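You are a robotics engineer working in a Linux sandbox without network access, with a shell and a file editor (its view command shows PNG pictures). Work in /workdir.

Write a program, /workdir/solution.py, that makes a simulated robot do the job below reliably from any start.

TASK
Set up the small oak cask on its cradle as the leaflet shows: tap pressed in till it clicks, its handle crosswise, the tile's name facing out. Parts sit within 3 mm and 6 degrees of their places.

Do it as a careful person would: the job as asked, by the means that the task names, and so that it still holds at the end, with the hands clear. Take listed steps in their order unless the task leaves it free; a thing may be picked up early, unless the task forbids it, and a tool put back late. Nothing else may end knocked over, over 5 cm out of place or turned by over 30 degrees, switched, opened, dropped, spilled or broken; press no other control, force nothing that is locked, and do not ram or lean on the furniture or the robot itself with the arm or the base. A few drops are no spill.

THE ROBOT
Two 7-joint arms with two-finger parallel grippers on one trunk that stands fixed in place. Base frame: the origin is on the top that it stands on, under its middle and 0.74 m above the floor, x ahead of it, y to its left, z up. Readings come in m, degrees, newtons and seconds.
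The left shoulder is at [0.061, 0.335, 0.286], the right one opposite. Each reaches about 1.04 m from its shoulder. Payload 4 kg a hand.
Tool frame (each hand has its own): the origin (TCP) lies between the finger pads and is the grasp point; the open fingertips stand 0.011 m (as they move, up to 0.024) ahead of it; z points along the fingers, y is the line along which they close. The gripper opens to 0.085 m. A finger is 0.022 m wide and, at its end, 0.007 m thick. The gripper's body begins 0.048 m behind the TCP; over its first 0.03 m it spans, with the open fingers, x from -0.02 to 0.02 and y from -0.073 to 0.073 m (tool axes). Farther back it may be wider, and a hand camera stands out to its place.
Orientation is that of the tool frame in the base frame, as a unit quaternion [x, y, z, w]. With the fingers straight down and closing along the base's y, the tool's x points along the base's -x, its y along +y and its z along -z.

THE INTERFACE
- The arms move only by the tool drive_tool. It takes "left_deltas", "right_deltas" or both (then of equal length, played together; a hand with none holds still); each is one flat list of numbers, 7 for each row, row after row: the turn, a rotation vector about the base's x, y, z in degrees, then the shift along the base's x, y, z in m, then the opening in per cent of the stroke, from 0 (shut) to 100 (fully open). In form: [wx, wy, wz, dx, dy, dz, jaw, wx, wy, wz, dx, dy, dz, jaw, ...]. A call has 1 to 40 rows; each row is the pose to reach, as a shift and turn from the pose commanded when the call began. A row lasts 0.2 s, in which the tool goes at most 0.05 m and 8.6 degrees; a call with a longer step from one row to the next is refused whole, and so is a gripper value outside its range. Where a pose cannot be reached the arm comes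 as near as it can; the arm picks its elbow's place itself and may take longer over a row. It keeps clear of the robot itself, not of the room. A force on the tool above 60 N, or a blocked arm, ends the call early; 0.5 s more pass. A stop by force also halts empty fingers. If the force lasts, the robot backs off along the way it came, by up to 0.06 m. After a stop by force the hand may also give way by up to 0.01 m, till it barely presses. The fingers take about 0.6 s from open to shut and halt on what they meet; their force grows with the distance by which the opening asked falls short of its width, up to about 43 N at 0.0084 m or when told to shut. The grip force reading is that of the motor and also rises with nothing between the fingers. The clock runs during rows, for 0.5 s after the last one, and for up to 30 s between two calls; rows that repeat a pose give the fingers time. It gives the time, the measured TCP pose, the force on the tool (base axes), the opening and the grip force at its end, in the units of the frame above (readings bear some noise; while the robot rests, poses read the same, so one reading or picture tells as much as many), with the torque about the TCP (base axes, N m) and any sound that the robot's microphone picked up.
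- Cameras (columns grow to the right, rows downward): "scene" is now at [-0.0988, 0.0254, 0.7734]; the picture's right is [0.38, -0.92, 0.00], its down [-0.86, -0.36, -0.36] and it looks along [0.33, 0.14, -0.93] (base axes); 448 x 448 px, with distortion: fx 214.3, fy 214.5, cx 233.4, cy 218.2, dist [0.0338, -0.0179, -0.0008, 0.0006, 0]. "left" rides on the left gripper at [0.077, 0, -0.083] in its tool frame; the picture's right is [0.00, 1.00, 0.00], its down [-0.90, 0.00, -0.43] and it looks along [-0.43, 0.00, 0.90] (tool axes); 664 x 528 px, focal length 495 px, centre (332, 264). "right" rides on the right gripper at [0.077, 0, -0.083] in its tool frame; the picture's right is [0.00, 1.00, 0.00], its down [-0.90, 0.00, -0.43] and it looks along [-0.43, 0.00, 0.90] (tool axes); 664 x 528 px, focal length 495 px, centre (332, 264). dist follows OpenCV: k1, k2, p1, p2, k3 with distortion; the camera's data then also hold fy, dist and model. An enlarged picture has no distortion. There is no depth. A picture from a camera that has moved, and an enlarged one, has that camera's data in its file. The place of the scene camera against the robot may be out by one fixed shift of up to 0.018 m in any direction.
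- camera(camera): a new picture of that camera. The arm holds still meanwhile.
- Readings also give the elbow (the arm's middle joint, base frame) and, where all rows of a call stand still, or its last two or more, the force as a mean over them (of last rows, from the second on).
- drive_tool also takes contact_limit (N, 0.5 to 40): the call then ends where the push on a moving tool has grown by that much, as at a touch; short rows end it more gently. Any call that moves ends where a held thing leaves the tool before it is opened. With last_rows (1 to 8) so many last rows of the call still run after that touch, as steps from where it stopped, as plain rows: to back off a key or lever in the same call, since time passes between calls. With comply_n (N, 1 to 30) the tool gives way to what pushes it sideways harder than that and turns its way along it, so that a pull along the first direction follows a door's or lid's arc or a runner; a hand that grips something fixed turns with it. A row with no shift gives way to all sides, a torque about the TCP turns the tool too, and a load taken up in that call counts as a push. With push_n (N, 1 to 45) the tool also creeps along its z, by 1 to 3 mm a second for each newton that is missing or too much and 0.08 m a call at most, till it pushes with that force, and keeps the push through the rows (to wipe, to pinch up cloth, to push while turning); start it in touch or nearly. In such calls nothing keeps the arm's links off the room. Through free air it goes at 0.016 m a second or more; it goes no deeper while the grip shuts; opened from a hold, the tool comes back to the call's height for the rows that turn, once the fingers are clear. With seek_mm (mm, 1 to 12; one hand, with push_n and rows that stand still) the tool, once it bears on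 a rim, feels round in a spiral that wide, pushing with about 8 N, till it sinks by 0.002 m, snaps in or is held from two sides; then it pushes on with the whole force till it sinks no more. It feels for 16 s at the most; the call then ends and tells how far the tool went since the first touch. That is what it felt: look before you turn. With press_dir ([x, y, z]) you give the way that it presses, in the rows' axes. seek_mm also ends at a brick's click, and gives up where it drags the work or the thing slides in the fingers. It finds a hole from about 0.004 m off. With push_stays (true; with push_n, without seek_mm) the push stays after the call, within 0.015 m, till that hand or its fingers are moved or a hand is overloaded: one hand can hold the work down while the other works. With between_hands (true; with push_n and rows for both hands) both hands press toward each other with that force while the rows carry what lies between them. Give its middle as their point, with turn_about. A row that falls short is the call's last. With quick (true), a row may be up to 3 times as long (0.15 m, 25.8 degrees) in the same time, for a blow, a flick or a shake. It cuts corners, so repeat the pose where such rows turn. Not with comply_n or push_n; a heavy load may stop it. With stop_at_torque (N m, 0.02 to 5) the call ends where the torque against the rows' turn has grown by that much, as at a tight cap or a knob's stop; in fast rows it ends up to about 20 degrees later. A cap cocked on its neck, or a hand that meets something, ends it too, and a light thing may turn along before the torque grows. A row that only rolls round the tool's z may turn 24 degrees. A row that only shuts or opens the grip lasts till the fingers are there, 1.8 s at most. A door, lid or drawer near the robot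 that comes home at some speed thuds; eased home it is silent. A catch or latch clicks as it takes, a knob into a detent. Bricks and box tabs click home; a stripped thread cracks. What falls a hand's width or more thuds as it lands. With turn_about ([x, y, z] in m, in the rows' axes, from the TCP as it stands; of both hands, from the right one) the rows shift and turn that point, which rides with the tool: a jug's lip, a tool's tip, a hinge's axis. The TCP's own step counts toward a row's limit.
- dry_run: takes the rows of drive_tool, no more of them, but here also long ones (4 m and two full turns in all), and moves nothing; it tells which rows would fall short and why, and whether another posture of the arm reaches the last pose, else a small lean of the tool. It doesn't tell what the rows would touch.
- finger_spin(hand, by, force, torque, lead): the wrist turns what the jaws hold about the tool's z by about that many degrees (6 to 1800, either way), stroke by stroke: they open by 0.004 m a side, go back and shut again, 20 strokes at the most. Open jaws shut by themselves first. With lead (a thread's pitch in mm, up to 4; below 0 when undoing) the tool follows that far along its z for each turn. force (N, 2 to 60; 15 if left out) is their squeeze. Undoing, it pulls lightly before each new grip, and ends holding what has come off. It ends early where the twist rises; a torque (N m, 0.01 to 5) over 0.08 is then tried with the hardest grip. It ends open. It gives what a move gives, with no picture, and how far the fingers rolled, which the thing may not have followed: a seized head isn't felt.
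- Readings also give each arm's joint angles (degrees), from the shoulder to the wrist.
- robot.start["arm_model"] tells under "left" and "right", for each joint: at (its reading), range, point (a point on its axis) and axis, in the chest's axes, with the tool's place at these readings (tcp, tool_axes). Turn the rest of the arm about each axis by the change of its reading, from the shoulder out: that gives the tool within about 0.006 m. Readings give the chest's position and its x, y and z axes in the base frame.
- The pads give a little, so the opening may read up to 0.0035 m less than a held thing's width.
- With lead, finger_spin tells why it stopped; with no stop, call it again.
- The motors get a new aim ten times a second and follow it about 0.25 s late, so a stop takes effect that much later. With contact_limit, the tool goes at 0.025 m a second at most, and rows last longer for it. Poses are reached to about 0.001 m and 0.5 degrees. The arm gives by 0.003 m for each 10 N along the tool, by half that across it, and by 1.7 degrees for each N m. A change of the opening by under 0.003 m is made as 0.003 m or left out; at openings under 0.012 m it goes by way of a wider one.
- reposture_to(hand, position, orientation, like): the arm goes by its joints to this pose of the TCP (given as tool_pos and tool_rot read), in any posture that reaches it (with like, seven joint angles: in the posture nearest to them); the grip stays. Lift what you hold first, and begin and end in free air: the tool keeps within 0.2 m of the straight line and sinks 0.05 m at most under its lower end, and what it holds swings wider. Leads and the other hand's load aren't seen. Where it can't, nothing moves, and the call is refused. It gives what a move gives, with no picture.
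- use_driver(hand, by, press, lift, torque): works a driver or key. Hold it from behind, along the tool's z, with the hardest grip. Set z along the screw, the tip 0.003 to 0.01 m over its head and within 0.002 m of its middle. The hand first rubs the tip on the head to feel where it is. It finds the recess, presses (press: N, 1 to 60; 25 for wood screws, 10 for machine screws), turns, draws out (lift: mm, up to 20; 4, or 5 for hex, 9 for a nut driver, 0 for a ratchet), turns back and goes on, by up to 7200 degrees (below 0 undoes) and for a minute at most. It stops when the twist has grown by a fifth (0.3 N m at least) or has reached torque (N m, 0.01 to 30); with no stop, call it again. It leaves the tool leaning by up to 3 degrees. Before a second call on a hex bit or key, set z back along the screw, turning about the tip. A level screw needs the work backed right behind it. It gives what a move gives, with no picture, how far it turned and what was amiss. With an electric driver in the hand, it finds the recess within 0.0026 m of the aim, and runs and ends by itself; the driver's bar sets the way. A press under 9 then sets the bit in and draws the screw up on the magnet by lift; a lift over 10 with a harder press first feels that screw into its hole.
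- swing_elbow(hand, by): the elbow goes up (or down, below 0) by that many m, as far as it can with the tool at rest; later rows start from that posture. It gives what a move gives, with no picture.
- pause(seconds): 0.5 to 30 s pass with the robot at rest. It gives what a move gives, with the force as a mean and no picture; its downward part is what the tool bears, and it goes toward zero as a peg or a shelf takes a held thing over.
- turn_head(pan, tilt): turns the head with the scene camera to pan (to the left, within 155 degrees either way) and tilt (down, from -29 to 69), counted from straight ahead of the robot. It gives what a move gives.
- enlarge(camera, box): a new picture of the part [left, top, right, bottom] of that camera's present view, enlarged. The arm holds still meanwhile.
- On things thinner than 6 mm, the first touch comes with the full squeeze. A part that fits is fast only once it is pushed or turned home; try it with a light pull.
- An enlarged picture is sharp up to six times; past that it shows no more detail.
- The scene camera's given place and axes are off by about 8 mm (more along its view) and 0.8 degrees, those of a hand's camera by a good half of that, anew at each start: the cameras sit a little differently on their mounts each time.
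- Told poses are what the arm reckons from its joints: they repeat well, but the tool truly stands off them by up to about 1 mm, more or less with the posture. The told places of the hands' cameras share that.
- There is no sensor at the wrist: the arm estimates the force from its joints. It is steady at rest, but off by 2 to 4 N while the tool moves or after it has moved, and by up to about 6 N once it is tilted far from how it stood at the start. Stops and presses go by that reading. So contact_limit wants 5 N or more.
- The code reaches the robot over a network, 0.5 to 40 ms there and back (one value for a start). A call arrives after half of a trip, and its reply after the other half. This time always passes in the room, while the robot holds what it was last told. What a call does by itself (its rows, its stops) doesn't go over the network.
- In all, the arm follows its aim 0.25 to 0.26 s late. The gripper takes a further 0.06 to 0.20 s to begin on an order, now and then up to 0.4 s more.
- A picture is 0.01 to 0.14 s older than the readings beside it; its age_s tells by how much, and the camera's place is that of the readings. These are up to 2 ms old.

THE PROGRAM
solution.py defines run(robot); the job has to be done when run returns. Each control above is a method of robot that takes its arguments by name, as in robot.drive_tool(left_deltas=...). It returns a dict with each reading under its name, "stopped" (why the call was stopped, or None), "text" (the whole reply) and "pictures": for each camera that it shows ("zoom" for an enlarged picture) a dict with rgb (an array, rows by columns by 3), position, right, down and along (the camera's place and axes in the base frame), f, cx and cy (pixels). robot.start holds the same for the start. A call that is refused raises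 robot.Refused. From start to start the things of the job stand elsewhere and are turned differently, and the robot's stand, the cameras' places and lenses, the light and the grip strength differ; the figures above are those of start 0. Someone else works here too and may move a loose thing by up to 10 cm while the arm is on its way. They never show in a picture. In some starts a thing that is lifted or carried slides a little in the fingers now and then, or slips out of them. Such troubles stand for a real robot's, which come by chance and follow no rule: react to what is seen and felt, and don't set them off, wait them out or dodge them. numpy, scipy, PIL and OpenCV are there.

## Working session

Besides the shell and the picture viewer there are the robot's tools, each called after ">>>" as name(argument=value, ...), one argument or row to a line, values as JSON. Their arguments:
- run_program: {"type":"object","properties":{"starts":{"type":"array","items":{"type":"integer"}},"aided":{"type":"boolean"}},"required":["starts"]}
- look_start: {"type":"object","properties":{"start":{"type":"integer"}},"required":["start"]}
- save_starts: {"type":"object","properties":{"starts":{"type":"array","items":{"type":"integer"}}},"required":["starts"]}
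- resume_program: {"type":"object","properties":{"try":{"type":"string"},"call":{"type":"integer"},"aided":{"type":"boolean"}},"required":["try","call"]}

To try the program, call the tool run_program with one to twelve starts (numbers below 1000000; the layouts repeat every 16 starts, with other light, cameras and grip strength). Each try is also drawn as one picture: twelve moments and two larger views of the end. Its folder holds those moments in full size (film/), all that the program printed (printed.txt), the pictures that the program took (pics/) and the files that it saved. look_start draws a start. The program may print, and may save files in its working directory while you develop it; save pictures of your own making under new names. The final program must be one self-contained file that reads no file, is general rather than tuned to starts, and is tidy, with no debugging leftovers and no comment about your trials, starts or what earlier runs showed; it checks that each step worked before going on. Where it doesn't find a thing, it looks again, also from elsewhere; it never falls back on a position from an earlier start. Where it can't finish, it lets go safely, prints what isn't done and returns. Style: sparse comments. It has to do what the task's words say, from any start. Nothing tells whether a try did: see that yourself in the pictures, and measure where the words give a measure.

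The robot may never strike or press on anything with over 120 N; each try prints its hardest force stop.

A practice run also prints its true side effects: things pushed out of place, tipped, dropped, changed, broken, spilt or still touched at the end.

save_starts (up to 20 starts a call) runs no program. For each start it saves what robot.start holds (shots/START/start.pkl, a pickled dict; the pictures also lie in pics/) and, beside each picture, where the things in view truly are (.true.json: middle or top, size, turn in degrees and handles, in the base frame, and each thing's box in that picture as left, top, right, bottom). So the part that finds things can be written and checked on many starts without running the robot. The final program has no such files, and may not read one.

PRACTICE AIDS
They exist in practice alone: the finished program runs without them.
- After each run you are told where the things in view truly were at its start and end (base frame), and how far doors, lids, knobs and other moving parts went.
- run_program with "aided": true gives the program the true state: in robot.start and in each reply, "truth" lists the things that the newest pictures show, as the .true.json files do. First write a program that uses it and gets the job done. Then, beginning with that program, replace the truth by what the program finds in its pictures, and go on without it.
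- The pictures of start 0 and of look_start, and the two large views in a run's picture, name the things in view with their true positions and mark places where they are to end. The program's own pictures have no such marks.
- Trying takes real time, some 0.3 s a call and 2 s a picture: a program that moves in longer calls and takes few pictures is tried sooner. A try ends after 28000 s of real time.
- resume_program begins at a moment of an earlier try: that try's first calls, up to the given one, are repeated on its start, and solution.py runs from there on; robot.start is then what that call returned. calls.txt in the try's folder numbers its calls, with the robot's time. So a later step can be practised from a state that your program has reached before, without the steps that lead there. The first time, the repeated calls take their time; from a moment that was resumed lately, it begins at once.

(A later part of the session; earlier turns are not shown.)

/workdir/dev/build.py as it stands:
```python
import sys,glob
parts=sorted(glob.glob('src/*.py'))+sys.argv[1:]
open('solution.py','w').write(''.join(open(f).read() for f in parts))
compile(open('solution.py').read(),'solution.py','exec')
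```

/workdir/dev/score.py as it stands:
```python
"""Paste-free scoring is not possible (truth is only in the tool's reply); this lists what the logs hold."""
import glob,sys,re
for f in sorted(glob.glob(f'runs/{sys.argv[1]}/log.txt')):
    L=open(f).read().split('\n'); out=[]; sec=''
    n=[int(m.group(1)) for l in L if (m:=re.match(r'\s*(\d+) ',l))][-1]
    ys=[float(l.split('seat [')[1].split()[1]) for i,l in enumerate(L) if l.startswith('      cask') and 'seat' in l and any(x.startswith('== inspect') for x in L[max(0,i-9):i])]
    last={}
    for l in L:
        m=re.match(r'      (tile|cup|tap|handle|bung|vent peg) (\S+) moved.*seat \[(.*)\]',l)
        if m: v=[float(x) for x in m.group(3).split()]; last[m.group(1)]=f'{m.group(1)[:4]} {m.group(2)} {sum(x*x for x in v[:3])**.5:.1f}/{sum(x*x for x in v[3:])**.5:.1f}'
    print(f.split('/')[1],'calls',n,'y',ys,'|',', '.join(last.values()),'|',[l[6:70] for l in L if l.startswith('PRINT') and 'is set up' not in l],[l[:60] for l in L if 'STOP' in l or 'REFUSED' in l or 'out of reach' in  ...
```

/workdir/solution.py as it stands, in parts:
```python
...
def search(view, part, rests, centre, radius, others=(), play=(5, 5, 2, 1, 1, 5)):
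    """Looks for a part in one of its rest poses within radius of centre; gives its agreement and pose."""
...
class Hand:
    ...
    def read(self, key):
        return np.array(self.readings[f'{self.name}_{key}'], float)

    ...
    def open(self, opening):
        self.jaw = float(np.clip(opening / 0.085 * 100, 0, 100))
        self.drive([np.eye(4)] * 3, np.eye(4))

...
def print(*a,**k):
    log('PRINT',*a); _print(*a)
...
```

>>> run_program(
  starts=[240,241,242,243,244,245,246,247,248,249,250,251],
)

```text
start 240: the program ran to its end; ended at 414 s after 215 calls; force stops 0; side effects: none; picture: runs/070_start240/film.png
truly, at the start (base frame, m): cask cradle middle [0.256, 0.152, 0.042], turned 90.0 degrees; name tile middle [0.155, -0.102, 0.034], turned 103.0 degrees; drip cup middle [0.268, -0.156, 0.015], turned 95.0 degrees; small oak cask middle [0.086, 0.16, 0.074], turned 174.0 degrees; tap handle middle [0.243, 0.448, 0.032], turned 107.0 degrees; cask bung middle [0.227, 0.5, 0.031], turned 107.0 degrees; wooden tap middle [0.268, 0.369, 0.028], turned -163.0 degrees; tile holder middle [0.148, -0.073, 0.012], turned 103.0 degrees; tap holder middle [0.249, 0.429, 0.012], turned 107.0 degrees; cask chock middle [0.086, 0.16, 0.02], turned 84.0 degrees
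truly, at the end (base frame, m): cask cradle middle [0.256, 0.153, 0.042], turned 90.0 degrees; name tile middle [0.323, 0.121, 0.034], turned 90.0 degrees; drip cup middle [0.235, 0.236, 0.027], turned 94.0 degrees; small oak cask middle [0.235, 0.118, 0.118], turned 180.0 degrees; tap handle middle [0.236, 0.234, 0.107], turned 90.0 degrees; cask bung middle [0.236, 0.118, 0.181], turned 120.0 degrees; vent peg middle [0.236, 0.118, 0.199], turned 90.0 degrees; wooden tap middle [0.235, 0.207, 0.083], turned 180.0 degrees; tap holder middle [0.249, 0.429, 0.012], turned 107.0 degrees; tile holder middle [0.148, -0.073, 0.012], turned 103.0 degrees
The cask is set up.

start 241: the program ran to its end; ended at 429 s after 223 calls; force stops 0; side effects: none; picture: runs/070_start241/film.png
truly, at the start (base frame, m): cask cradle middle [0.356, 0.203, 0.042], turned 90.0 degrees; name tile middle [0.147, -0.108, 0.034], turned 58.0 degrees; drip cup middle [0.377, -0.094, 0.015], turned 62.0 degrees; small oak cask middle [0.159, 0.125, 0.074], turned -167.0 degrees; tap handle middle [0.323, 0.578, 0.032], turned 110.0 degrees; cask bung middle [0.304, 0.629, 0.031], turned 110.0 degrees; vent peg middle [0.187, -0.045, 0.033], turned 58.0 degrees; wooden tap middle [0.352, 0.5, 0.028], turned -160.0 degrees; tap holder middle [0.33, 0.559, 0.012], turned 110.0 degrees; cask chock middle [0.159, 0.125, 0.02], turned 103.0 degrees; tile holder middle [0.163, -0.083, 0.012], turned 58.0 degrees
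truly, at the end (base frame, m): cask cradle middle [0.355, 0.203, 0.042], turned 90.0 degrees; name tile middle [0.423, 0.17, 0.034], turned 90.0 degrees; drip cup middle [0.335, 0.288, 0.027], turned 61.0 degrees; small oak cask middle [0.334, 0.17, 0.118], turned 180.0 degrees; tap handle middle [0.335, 0.286, 0.108], turned 89.0 degrees; cask bung middle [0.335, 0.17, 0.181], turned 120.0 degrees; vent peg middle [0.334, 0.171, 0.199], turned 59.0 degrees; wooden tap middle [0.335, 0.259, 0.084], turned 180.0 degrees; tap holder middle [0.33, 0.559, 0.012], turned 110.0 degrees; tile holder middle [0.163, -0.083, 0.012], turned 58.0 degrees
The cask is set up.

start 242: the program ran to its end; ended at 445 s after 227 calls; force stops 0; side effects: none; picture: runs/070_start242/film.png
truly, at the start (base frame, m): cask cradle middle [0.356, 0.202, 0.042], turned 90.0 degrees; name tile middle [0.161, -0.066, 0.034], turned 127.0 degrees; drip cup middle [0.385, 0.01, 0.015], turned 82.0 degrees; small oak cask middle [0.132, 0.156, 0.074], turned -147.0 degrees; tap handle middle [0.267, 0.537, 0.032], turned 111.0 degrees; cask bung middle [0.247, 0.588, 0.031], turned 111.0 degrees; vent peg middle [0.115, -0.006, 0.033], turned 127.0 degrees; wooden tap middle [0.297, 0.46, 0.028], turned -159.0 degrees; tap holder middle [0.274, 0.518, 0.012], turned 111.0 degrees; tile holder middle [0.142, -0.042, 0.012], turned 127.0 degrees; cask chock middle [0.132, 0.156, 0.02], turned 123.0 degrees
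truly, at the end (base frame, m): cask cradle middle [0.356, 0.202, 0.042], turned 90.0 degrees; name tile middle [0.424, 0.169, 0.034], turned 90.0 degrees; drip cup middle [0.335, 0.286, 0.027], turned 87.0 degrees; small oak cask middle [0.335, 0.17, 0.118], turned 180.0 degrees; tap handle middle [0.336, 0.287, 0.108], turned 90.0 degrees; cask bung middle [0.336, 0.17, 0.181], turned 120.0 degrees; vent peg middle [0.336, 0.17, 0.199], turned 121.0 degrees; wooden tap middle [0.335, 0.259, 0.084], turned 180.0 degrees; tap holder middle [0.274, 0.518, 0.012], turned 111.0 degrees; tile holder middle [0.142, -0.042, 0.012], turned 127.0 degrees
Trying again: the cup is not where it was expected.
The cask is set up.

start 243: the program ran to its end; ended at 457 s after 229 calls; force stops 0; side effects: none; picture: runs/070_start243/film.png
truly, at the start (base frame, m): cask cradle middle [0.356, 0.203, 0.042], turned 90.0 degrees; name tile middle [0.201, -0.063, 0.034], turned 73.0 degrees; drip cup middle [0.34, -0.105, 0.015], turned 111.0 degrees; small oak cask middle [0.164, 0.154, 0.074], turned -173.0 degrees; tap handle middle [0.196, 0.492, 0.032], turned 96.0 degrees; cask bung middle [0.19, 0.546, 0.031], turned 96.0 degrees; wooden tap middle [0.204, 0.409, 0.028], turned -174.0 degrees; tile holder middle [0.21, -0.035, 0.012], turned 73.0 degrees; cask chock middle [0.164, 0.154, 0.02], turned 97.0 degrees; tap holder middle [0.198, 0.472, 0.012], turned 96.0 degrees
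truly, at the end (base frame, m): cask cradle middle [0.356, 0.203, 0.042], turned 90.0 degrees; name tile middle [0.423, 0.17, 0.034], turned 90.0 degrees; drip cup middle [0.335, 0.287, 0.027], turned 104.0 degrees; small oak cask middle [0.335, 0.171, 0.118], turned 180.0 degrees; tap handle middle [0.335, 0.288, 0.109], turned 90.0 degrees; cask bung middle [0.335, 0.171, 0.181], turned 90.0 degrees; vent peg middle [0.335, 0.171, 0.199], turned 58.0 degrees; wooden tap middle [0.335, 0.26, 0.084], turned 180.0 degrees; tap holder middle [0.197, 0.472, 0.012], turned 95.0 degrees; tile holder middle [0.21, -0.035, 0.012], turned 73.0 degrees
Trying again: the cup is not where it was expected.
The cask is set up.

start 244: the program ran to its end; ended at 430 s after 218 calls; force stops 0; side effects: none; picture: runs/070_start244/film.png
truly, at the start (base frame, m): cask cradle middle [0.306, 0.202, 0.042], turned 90.0 degrees; name tile middle [0.15, -0.124, 0.034], turned 76.0 degrees; drip cup middle [0.272, -0.001, 0.015], turned 127.0 degrees; small oak cask middle [0.094, 0.163, 0.074], turned -166.0 degrees; tap handle middle [0.284, 0.478, 0.032], turned 107.0 degrees; cask bung middle [0.268, 0.531, 0.031], turned 107.0 degrees; vent peg middle [0.168, -0.052, 0.033], turned 76.0 degrees; wooden tap middle [0.308, 0.399, 0.028], turned -163.0 degrees; tap holder middle [0.289, 0.459, 0.012], turned 107.0 degrees; tile holder middle [0.157, -0.095, 0.012], turned 76.0 degrees; cask chock middle [0.094, 0.163, 0.02], turned 104.0 degrees
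truly, at the end (base frame, m): cask cradle middle [0.307, 0.202, 0.042], turned 90.0 degrees; name tile middle [0.375, 0.17, 0.034], turned 91.0 degrees; drip cup middle [0.287, 0.286, 0.027], turned 128.0 degrees; small oak cask middle [0.286, 0.169, 0.118], turned -180.0 degrees; tap handle middle [0.286, 0.285, 0.108], turned 90.0 degrees; cask bung middle [0.285, 0.169, 0.181], turned 120.0 degrees; vent peg middle [0.285, 0.169, 0.199], turned 90.0 degrees; wooden tap middle [0.286, 0.257, 0.084], turned -180.0 degrees; tap holder middle [0.289, 0.459, 0.012], turned 106.0 degrees; tile holder middle [0.157, -0.095, 0.012], turned 76.0 degrees
The cask is set up.

start 245: the program ran to its end; ended at 433 s after 222 calls; force stops 0; side effects: none; picture: runs/070_start245/film.png
truly, at the start (base frame, m): cask cradle middle [0.306, 0.153, 0.042], turned 90.0 degrees; name tile middle [0.198, -0.108, 0.034], turned 101.0 degrees; drip cup middle [0.315, -0.133, 0.015], turned 68.0 degrees; small oak cask middle [0.111, 0.157, 0.074], turned 177.0 degrees; tap handle middle [0.253, 0.436, 0.032], turned 119.0 degrees; cask bung middle [0.226, 0.484, 0.031], turned 119.0 degrees; wooden tap middle [0.292, 0.364, 0.028], turned -151.0 degrees; tile holder middle [0.192, -0.079, 0.012], turned 101.0 degrees; tap holder middle [0.262, 0.418, 0.012], turned 119.0 degrees; cask chock middle [0.111, 0.157, 0.02], turned 87.0 degrees
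truly, at the end (base frame, m): cask cradle middle [0.307, 0.152, 0.042], turned 90.0 degrees; name tile middle [0.375, 0.119, 0.034], turned 90.0 degrees; drip cup middle [0.287, 0.236, 0.027], turned 62.0 degrees; small oak cask middle [0.286, 0.12, 0.118], turned 180.0 degrees; tap handle middle [0.286, 0.236, 0.108], turned 90.0 degrees; cask bung middle [0.287, 0.12, 0.181], turned 121.0 degrees; vent peg middle [0.287, 0.121, 0.199], turned 90.0 degrees; wooden tap middle [0.287, 0.209, 0.084], turned 180.0 degrees; tap holder middle [0.263, 0.418, 0.012], turned 118.0 degrees; tile holder middle [0.192, -0.079, 0.012], turned 101.0 degrees
The cask is set up.

start 246: the program ran to its end; ended at 465 s after 240 calls; force stops 0; side effects: none; picture: runs/070_start246/film.png
truly, at the start (base frame, m): cask cradle middle [0.306, 0.152, 0.042], turned 90.0 degrees; name tile middle [0.142, -0.14, 0.034], turned 114.0 degrees; drip cup middle [0.332, -0.048, 0.015], turned 128.0 degrees; small oak cask middle [0.095, 0.15, 0.074], turned -175.0 degrees; tap handle middle [0.257, 0.454, 0.032], turned 61.0 degrees; cask bung middle [0.283, 0.502, 0.031], turned 61.0 degrees; wooden tap middle [0.217, 0.382, 0.028], turned 151.0 degrees; tap holder middle [0.247, 0.436, 0.012], turned 61.0 degrees; tile holder middle [0.13, -0.113, 0.012], turned 114.0 degrees
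truly, at the end (base frame, m): cask cradle middle [0.306, 0.152, 0.042], turned 90.0 degrees; name tile middle [0.373, 0.12, 0.034], turned 90.0 degrees; drip cup middle [0.285, 0.237, 0.027], turned 133.0 degrees; small oak cask middle [0.285, 0.119, 0.118], turned -180.0 degrees; tap handle middle [0.284, 0.236, 0.108], turned 90.0 degrees; cask bung middle [0.285, 0.12, 0.181], turned 60.0 degrees; vent peg middle [0.285, 0.12, 0.199], turned 121.0 degrees; wooden tap middle [0.285, 0.208, 0.084], turned -180.0 degrees; tap holder middle [0.247, 0.436, 0.012], turned 61.0 degrees; tile holder middle [0.13, -0.113, 0.012], turned 114.0 degrees
The cask is set up.

start 247: the program ran to its end; ended at 439 s after 220 calls; force stops 0; side effects: none; picture: runs/070_start247/film.png
truly, at the start (base frame, m): cask cradle middle [0.256, 0.203, 0.042], turned 90.0 degrees; name tile middle [0.167, -0.083, 0.034], turned 89.0 degrees; drip cup middle [0.304, -0.044, 0.015], turned 69.0 degrees; small oak cask middle [0.053, 0.16, 0.074], turned -159.0 degrees; tap handle middle [0.198, 0.466, 0.032], turned 127.0 degrees; cask bung middle [0.165, 0.51, 0.031], turned 127.0 degrees; vent peg middle [0.169, -0.008, 0.033], turned 89.0 degrees; wooden tap middle [0.248, 0.401, 0.028], turned -143.0 degrees; tile holder middle [0.168, -0.053, 0.012], turned 89.0 degrees; cask chock middle [0.053, 0.16, 0.02], turned 111.0 degrees; tap holder middle [0.21, 0.45, 0.012], turned 127.0 degrees
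truly, at the end (base frame, m): cask cradle middle [0.256, 0.202, 0.042], turned 90.0 degrees; name tile middle [0.322, 0.169, 0.034], turned 90.0 degrees; drip cup middle [0.235, 0.286, 0.027], turned 72.0 degrees; small oak cask middle [0.235, 0.17, 0.118], turned 180.0 degrees; tap handle middle [0.235, 0.286, 0.108], turned 90.0 degrees; cask bung middle [0.235, 0.17, 0.181], turned 121.0 degrees; vent peg middle [0.235, 0.171, 0.199], turned 89.0 degrees; wooden tap middle [0.235, 0.258, 0.084], turned 180.0 degrees; tap holder middle [0.211, 0.448, 0.012], turned 126.0 degrees; tile holder middle [0.168, -0.053, 0.012], turned 89.0 degrees
The cask is set up.

start 248: the program ran to its end; ended at 425 s after 216 calls; force stops 0; side effects: none; picture: runs/070_start248/film.png
truly, at the start (base frame, m): cask cradle middle [0.256, 0.103, 0.042], turned 90.0 degrees; name tile middle [0.128, -0.191, 0.034], turned 74.0 degrees; drip cup middle [0.297, -0.136, 0.015], turned 106.0 degrees; small oak cask middle [0.061, 0.172, 0.074], turned -158.0 degrees; tap handle middle [0.274, 0.403, 0.032], turned 128.0 degrees; cask bung middle [0.241, 0.447, 0.031], turned 128.0 degrees; vent peg middle [0.149, -0.119, 0.033], turned 74.0 degrees; wooden tap middle [0.324, 0.338, 0.028], turned -142.0 degrees; tap holder middle [0.286, 0.387, 0.012], turned 128.0 degrees; tile holder middle [0.137, -0.162, 0.012], turned 74.0 degrees; cask chock middle [0.061, 0.172, 0.02], turned 112.0 degrees
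truly, at the end (base frame, m): cask cradle middle [0.256, 0.104, 0.042], turned 90.0 degrees; name tile middle [0.324, 0.071, 0.034], turned 90.0 degrees; drip cup middle [0.235, 0.187, 0.027], turned 108.0 degrees; small oak cask middle [0.235, 0.07, 0.118], turned 180.0 degrees; tap handle middle [0.236, 0.186, 0.107], turned -90.0 degrees; cask bung middle [0.235, 0.07, 0.181], turned 120.0 degrees; vent peg middle [0.235, 0.071, 0.199], turned 60.0 degrees; wooden tap middle [0.235, 0.158, 0.083], turned 180.0 degrees; tap holder middle [0.286, 0.387, 0.012], turned 128.0 degrees; tile holder middle [0.137, -0.162, 0.012], turned 74.0 degrees
The cask is set up.

start 249: the program ran to its end; ended at 433 s after 226 calls; force stops 0; side effects: none; picture: runs/070_start249/film.png
truly, at the start (base frame, m): cask cradle middle [0.306, 0.153, 0.042], turned 90.0 degrees; name tile middle [0.113, -0.098, 0.034], turned 86.0 degrees; drip cup middle [0.36, -0.033, 0.015], turned 127.0 degrees; small oak cask middle [0.078, 0.158, 0.074], turned -178.0 degrees; tap handle middle [0.3, 0.492, 0.032], turned 115.0 degrees; cask bung middle [0.277, 0.542, 0.031], turned 115.0 degrees; wooden tap middle [0.334, 0.417, 0.028], turned -155.0 degrees; tap holder middle [0.308, 0.474, 0.012], turned 115.0 degrees; tile holder middle [0.115, -0.068, 0.012], turned 86.0 degrees; cask chock middle [0.078, 0.158, 0.02], turned 92.0 degrees
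truly, at the end (base frame, m): cask cradle middle [0.306, 0.152, 0.042], turned 90.0 degrees; name tile middle [0.374, 0.12, 0.034], turned 90.0 degrees; drip cup middle [0.285, 0.236, 0.027], turned 127.0 degrees; small oak cask middle [0.285, 0.119, 0.118], turned -180.0 degrees; tap handle middle [0.285, 0.235, 0.107], turned 90.0 degrees; cask bung middle [0.286, 0.118, 0.181], turned 121.0 degrees; vent peg middle [0.286, 0.119, 0.199], turned 90.0 degrees; wooden tap middle [0.285, 0.207, 0.084], turned -180.0 degrees; tap holder middle [0.308, 0.474, 0.012], turned 115.0 degrees; tile holder middle [0.115, -0.068, 0.012], turned 86.0 degrees
The cask is set up.

start 250: the program ran to its end; ended at 471 s after 236 calls; force stops 0; side effects: none; picture: runs/070_start250/film.png
truly, at the start (base frame, m): cask cradle middle [0.306, 0.153, 0.042], turned 90.0 degrees; name tile middle [0.148, -0.173, 0.034], turned 110.0 degrees; drip cup middle [0.351, -0.119, 0.015], turned 103.0 degrees; small oak cask middle [0.103, 0.151, 0.074], turned -163.0 degrees; tap handle middle [0.262, 0.435, 0.032], turned 125.0 degrees; cask bung middle [0.231, 0.48, 0.031], turned 125.0 degrees; wooden tap middle [0.309, 0.367, 0.028], turned -145.0 degrees; tap holder middle [0.273, 0.418, 0.012], turned 125.0 degrees; tile holder middle [0.137, -0.145, 0.012], turned 110.0 degrees; cask chock middle [0.103, 0.151, 0.02], turned 107.0 degrees
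truly, at the end (base frame, m): cask cradle middle [0.306, 0.152, 0.042], turned 90.0 degrees; name tile middle [0.373, 0.12, 0.034], turned 90.0 degrees; drip cup middle [0.285, 0.235, 0.027], turned 103.0 degrees; small oak cask middle [0.285, 0.119, 0.118], turned -180.0 degrees; tap handle middle [0.285, 0.235, 0.108], turned -91.0 degrees; cask bung middle [0.286, 0.119, 0.181], turned 120.0 degrees; vent peg middle [0.285, 0.119, 0.199], turned 122.0 degrees; wooden tap middle [0.285, 0.207, 0.084], turned -180.0 degrees; tap holder middle [0.274, 0.418, 0.012], turned 123.0 degrees; tile holder middle [0.137, -0.145, 0.012], turned 110.0 degrees
The cask is set up.

start 251: the program ran to its end; ended at 445 s after 220 calls; force stops 0; side effects: none; picture: runs/070_start251/film.png
truly, at the start (base frame, m): cask cradle middle [0.306, 0.253, 0.042], turned 90.0 degrees; name tile middle [0.136, -0.074, 0.034], turned 96.0 degrees; drip cup middle [0.24, -0.05, 0.015], turned 96.0 degrees; small oak cask middle [0.135, 0.167, 0.074], turned 174.0 degrees; tap handle middle [0.267, 0.602, 0.032], turned 109.0 degrees; wooden tap middle [0.294, 0.524, 0.028], turned -161.0 degrees; tap holder middle [0.274, 0.583, 0.012], turned 109.0 degrees; tile holder middle [0.133, -0.044, 0.012], turned 96.0 degrees; cask chock middle [0.135, 0.167, 0.02], turned 84.0 degrees
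truly, at the end (base frame, m): cask cradle middle [0.306, 0.252, 0.042], turned 90.0 degrees; name tile middle [0.373, 0.22, 0.034], turned 91.0 degrees; drip cup middle [0.285, 0.336, 0.027], turned 98.0 degrees; small oak cask middle [0.285, 0.22, 0.118], turned 180.0 degrees; tap handle middle [0.285, 0.336, 0.108], turned 89.0 degrees; cask bung middle [0.286, 0.22, 0.181], turned 120.0 degrees; vent peg middle [0.286, 0.219, 0.199], turned 90.0 degrees; wooden tap middle [0.285, 0.308, 0.084], turned 180.0 degrees; tap holder middle [0.274, 0.583, 0.012], turned 110.0 degrees; tile holder middle [0.133, -0.044, 0.012], turned 96.0 degrees
The cask is set up.
```

```bash
cd /workdir && python3 dev/score.py '070*' | cut -c1-260; python3 dev/build.py && wc -l solution.py && awk 'length>120{print FNR}' solution.py; python3 -m pyflakes solution.py 2>&1 | head; python3 - <<'EOF'
import ast,re,collections
src=open('/workdir/solution.py').read()
t=ast.parse(src)
names=collections.Counter()
for n in ast.walk(t):
    if isinstance(n,ast.Name) and isinstance(n.ctx,ast.Load): names[n.id]+=1
    if isinstance(n,ast.Attribute) and isinstance(n.ctx,ast.Load): names[n.attr]+=1
for n in ast.walk(t):
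    if isinstance(n,(ast.FunctionDef,ast.ClassDef)) and not names[n.name] and not n.name.startswith('__'): print('unused def',n.name)
    if isinstance(n,ast.Name) and isinstance(n.ctx,ast.Store) and not names[n.id] and n.id!='_': print('unused name',n.id,n.lineno)
    if isinstance(n,ast.Attribute) and isinstance(n.ctx,ast.Store) and not names[n.attr]: print('unused attr',n.attr,n.lineno)
    if isinstance(n,ast.FunctionDef):
        used={m.id for m in ast.walk(n) if isinstance(m,ast.Name)}
        for a in n.args.args:
            if a.arg not in used and a.arg!='self': print('unused arg',n.name,a.arg)
        loads={m.id for m in ast.walk(n) if isinstance(m,ast.Name) and isinstance(m.ctx,ast.Load)}
        for m in ast.walk(n):
            if isinstance(m,ast.Name) and isinstance(m.ctx,ast.Store) and m.id not in loads and m.id!='_': print('unused local',n.name,m.id)
print([l.strip() for l in src.split('\n') if re.search(r'open\(.*[\'"]|pickle|truth|print\(|#',l)])
EOF
```

```text
070_start240 calls 215 y [-1.52, -1.62] | tile 0.76 0.4/0.3, cup 0.96 0.3/0.3, tap 0.85 0.2/0.9, hand 0.94 0.4/1.3, bung 0.88 0.3/0.6, vent 0.83 0.2/0.4 | [] []
070_start241 calls 223 y [-0.59, -0.5] | tile 0.75 0.3/0.6, cup 0.95 0.8/0.3, tap 0.93 0.4/1.6, hand 0.85 0.5/1.3, bung 0.89 0.2/0.5, vent 0.85 0.1/0.3 | [] []
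070_start242 calls 227 y [0.84, 0.82] | tile 0.75 0.3/0.5, cup 0.98 0.2/0.3, tap 0.91 0.5/1.4, hand 0.86 0.4/1.3, bung 0.84 0.2/0.5, vent 0.83 0.2/0.4 | ['Trying again: the cup is not where it was expected.'] []
070_start243 calls 229 y [1.48, 1.43] | tile 0.86 0.3/0.7, cup 0.95 0.5/0.3, tap 0.97 0.6/2.2, hand 0.79 0.2/1.1, bung 0.86 0.2/0.9, vent 0.80 0.2/0.2 | ['Trying again: the cup is not where it was expected.'] ['  103 drive r [335.7 145.  190.2] F [0.1, -0.1, -
070_start244 calls 218 y [-0.42, -0.4] | tile 0.81 0.1/0.5, cup 0.95 0.7/0.5, tap 0.94 0.7/1.4, hand 0.84 0.4/1.3, bung 0.87 0.3/0.3, vent 0.91 0.2/0.4 | [] []
070_start245 calls 222 y [0.9, 0.82] | tile 0.73 0.4/0.7, cup 0.90 0.7/0.3, tap 0.80 0.5/2.1, hand 0.91 0.3/1.5, bung 0.85 0.3/0.6, vent 0.80 0.3/0.3 | [] []
070_start246 calls 240 y [-2.74, -2.42, -0.59, -0.41] | tile 0.75 0.2/0.6, cup 0.98 0.6/0.3, tap 0.93 0.5/2.1, hand 0.88 0.3/1.4, bung 0.87 0.1/1.1, vent 0.89 0.2/0.5 | [] []
070_start247 calls 220 y [0.33, 0.29] | tile 0.74 0.2/0.4, cup 0.98 0.6/0.4, tap 0.95 0.5/2.3, hand 0.80 0.5/0.7, bung 0.86 0.2/1.1, vent 0.85 0.1/0.6 | [] []
070_start248 calls 216 y [-1.28, -1.17] | tile 0.86 0.3/0.4, cup 0.90 0.1/0.3, tap 0.80 0.2/0.7, hand 0.90 0.3/1.4, bung 0.87 0.4/0.8, vent 0.74 0.2/0.4 | [] []
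070_start249 calls 226 y [-0.4, -0.44] | tile 0.91 0.3/0.5, cup 0.94 0.7/0.1, tap 0.91 0.3/2.0, hand 0.78 0.3/1.2, bung 0.90 0.4/0.6, vent 0.81 0.3/0.5 | [] []
070_start250 calls 235 y [-0.2, -0.31] | tile 0.76 0.4/0.4, cup 0.96 0.2/0.3, tap 0.88 0.3/1.5, hand 0.90 0.2/1.7, bung 0.82 0.2/0.6, vent 0.85 0.4/0.9 | [] ['REFUSED reposture_to left it found no way there; nothing mov']
070_start251 calls 220 y [0.07, 0.09] | tile 1.00 0.1/1.0, cup 0.95 0.5/0.2, tap 0.91 0.5/2.5, hand 0.80 0.5/1.8, bung 0.86 0.2/0.6, vent 0.85 0.4/1.5 | [] []
1877 solution.py
python3.13: No module named pyflakes
unused def run
['# ---------------------------------------------------------------- poses', '# ---------------------------------------------------------------- shapes (sizes in mm)', '# ---------------------------------------------------------------- the parts, as the leaflet draws them', '# ---------------------------------------------------------------- fitting shapes to pictures', '# ---------------------------------------------------------------- finding things', '# ---------------------------------------------------------------- arms', '# ---------------------------------------------------------------- what is on the bench', '# ---------------------------------------------------------------- how each part is held and where it goes', '# ---------------------------------------------------------------- the job', '# ------------------------------------------------------------ small parts', '# ------------------------------------------------------------ the cask', '# ------------------------------------------------------------ troubles', "print(f'Trying again: {trouble}.')", "print('The cask is set up.')", 'print(f\'Gave up, since {trouble}. Not done: {", ".join(name for name, *_ in steps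)}.\')']
```

View /workdir/runs/070_start250/film.png

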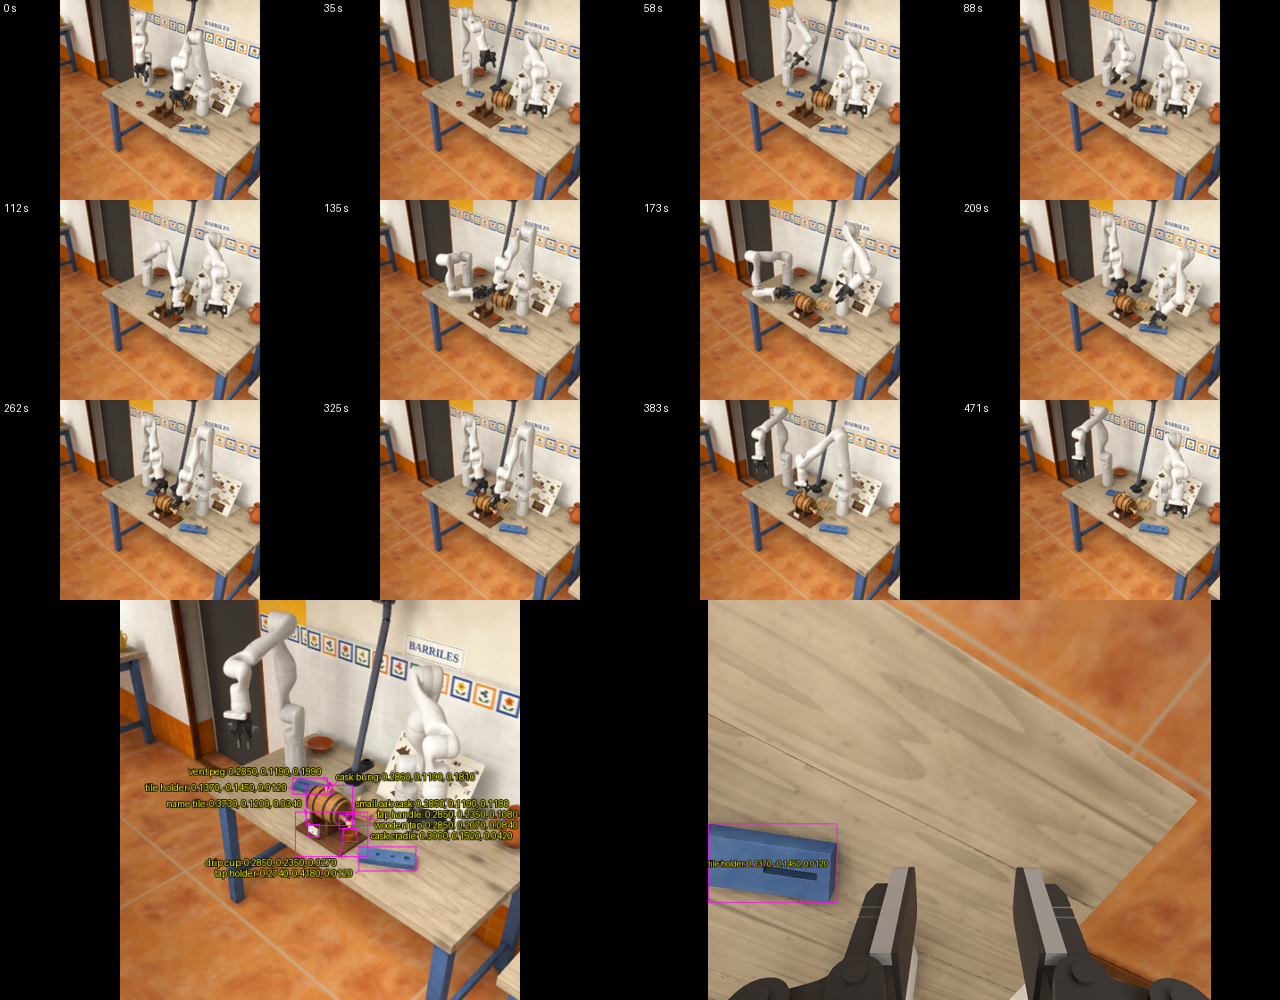

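```bash
cd /workdir && grep -n -B14 -A10 "^  103 drive" runs/070_start243/log.txt | cut -c1-420
```

```text
155-  92 drive l [199.9 445.6  50.5] F [1.2, 0.1, 1.5] [-1.7, -3.0, -2.0] w 24.2 g 50.8 J [-94  43 -40 135  15  34 126]   
156-  93 drive l [200.3 446.   75. ] F [-0.2, 0.0, -1.9] [-1.7, -3.0, -2.0] w 24.2 g 50.5 J [-96  39 -44 134  12  39 127]   
157-== hold_down  93
158-  94 drive r [345.2  45.8 162.6] F [-0.1, 0.1, -1.9] [-1.8, -3.0, -2.0] w 63.6 g 0.0 J [ 13  70  -2  99 -74  99  83]   
159-  95 drive r [344.7  45.5 289.7] F [-0.2, 0.1, -1.9] [-1.9, -3.6, -0.8] w 63.6 g 0.1 J [ 12  53  -3 105 -77 101  72]   
160-  96 repos r [335.  134.8 290.2] F [-0.1, -0.1, -1.9] [-0.6, -1.3, -1.1] w 63.6 g 0.0 J [  57   26    1   76   -6   70 -144]   
161-  97 drive r [334.3 133.7 245.5] F [-0.1, 0.0, -1.8] [-0.6, -0.8, 0.1] w 63.6 g 0.0 J [  57   28    1   82   -7   62 -143]   
162-98 see r slack [ 0.04  0.19 -0.28 -0.04  0.01  0.  ]
163-      cradle 0.83 moved [ 0.9   0.2  -0.   -0.    0.    0.27] 
164-      cask 0.90 moved [ 1.05  0.04  1.05  0.01 -0.03 -0.06] seat [ 0.    0.28 -0.08 -0.06  0.02 -0.01]
165-  99 drive r [335.2 145.6 195.7] F [-0.1, 0.0, -1.9] [0.1, -1.0, 0.2] w 63.6 g 0.1 J [  57   32    1   85   -7   55 -143]   
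166-  100 drive r [335.8 145.6 188.4] F [-0.1, -0.1, -1.9] [-0.7, -3.4, 6.8] w 64.0 g 2.5 J [  57   32    1   86   -8   54 -142]   
167-  101 drive r [336.  145.6 187.7] F [-0.1, 0.0, -1.9] [-1.1, -3.7, 18.5] w 65.1 g 7.9 J [  56   32    0   86   -8   53 -141]   
168-  102 drive r [335.7 145.5 188.2] F [-0.1, 0.0, -1.9] [-1.5, -5.1, 31.0] w 64.0 g 13.0 J [  56   32    0   86   -8   53 -141]   
169:  103 drive r [335.7 145.  190.2] F [0.1, -0.1, -1.9] [-1.1, -4.4, 3.9] w 60.1 g 1.5 J [  57   32    1   86   -8   53 -141] STOP stopped in row 4 (right hand): the held thing left the tool; the commanded pose is now the measured one  
170-  104 drive r [335.5 145.9 188.1] F [0.0, -0.1, -1.9] [-1.1, -3.3, 13.4] w 64.7 g 4.9 J [  56   32    0   87   -9   52 -141]   
171-  105 drive r [335.8 145.8 188.4] F [0.0, -0.1, -1.9] [-3.5, -5.2, 27.8] w 63.6 g 11.8 J [  56   32    0   87   -9   52 -140]   
172-  106 drive r [334.2 143.7 184.1] F [0.0, 0.0, -1.8] [-4.0, -5.2, 32.5] w 69.8 g 28.9 J [  57   31    1   89   -8   49 -141]   
173-  107 drive r [334.2 143.7 184.1] F [0.0, 0.0, -1.8] [-2.6, -5.1, 40.7] w 69.8 g 39.6 J [  57   31    1   90   -9   49 -140]   
174-  108 drive r [334.2 143.6 184.1] F [0.0, 0.0, -1.7] [-1.6, -3.2, 42.0] w 69.8 g 39.6 J [  57   31    1   90   -9   48 -140]   
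175-== set_in tap 108
176-  109 drive l [335.2 343.8 105.4] F [1.3, 0.6, 1.6] [-1.6, -3.0, 41.8] w 24.2 g 50.8 J [-68  39 -51 128   1  37 110]   
177-110 see l slack [-0.04 -0.09 -0.73  0.04 -0.01 -0.  ]
178-      cradle 0.67 moved [-0.88  0.79 -0.   -0.01  0.   -0.2 ] 
179-      cask 0.82 moved [-0.88  1.3  -0.06 -0.01 -0.31 -0.16] seat [-0.    0.78 -0.13 -0.07 -0.29  0.03]
```

```bash
cd /workdir && for s in 240 243 250; do echo == $s; grep -c . runs/070_start$s/calls.txt; cat runs/070_start$s/printed.txt; done; grep -h "heard" runs/070_start24*/log.txt | sed 's/.*heard/heard/' | cut -c1-100 | sort | uniq -c; ls runs/070_start250/film; ls runs/070_start250/pics | tail -4
```

```text
== 240
215
The cask is set up.
== 243
229
Trying again: the cup is not where it was expected.
The cask is set up.
== 250
235
The cask is set up.
     10 heard: snap
00_0s.png
01_35s.png
02_58s.png
03_88s.png
04_112s.png
05_135s.png
06_173s.png
07_209s.png
08_262s.png
09_325s.png
10_383s.png
11_471s.png
273_left.json
273_left.png
274_left.json
274_left.png
```

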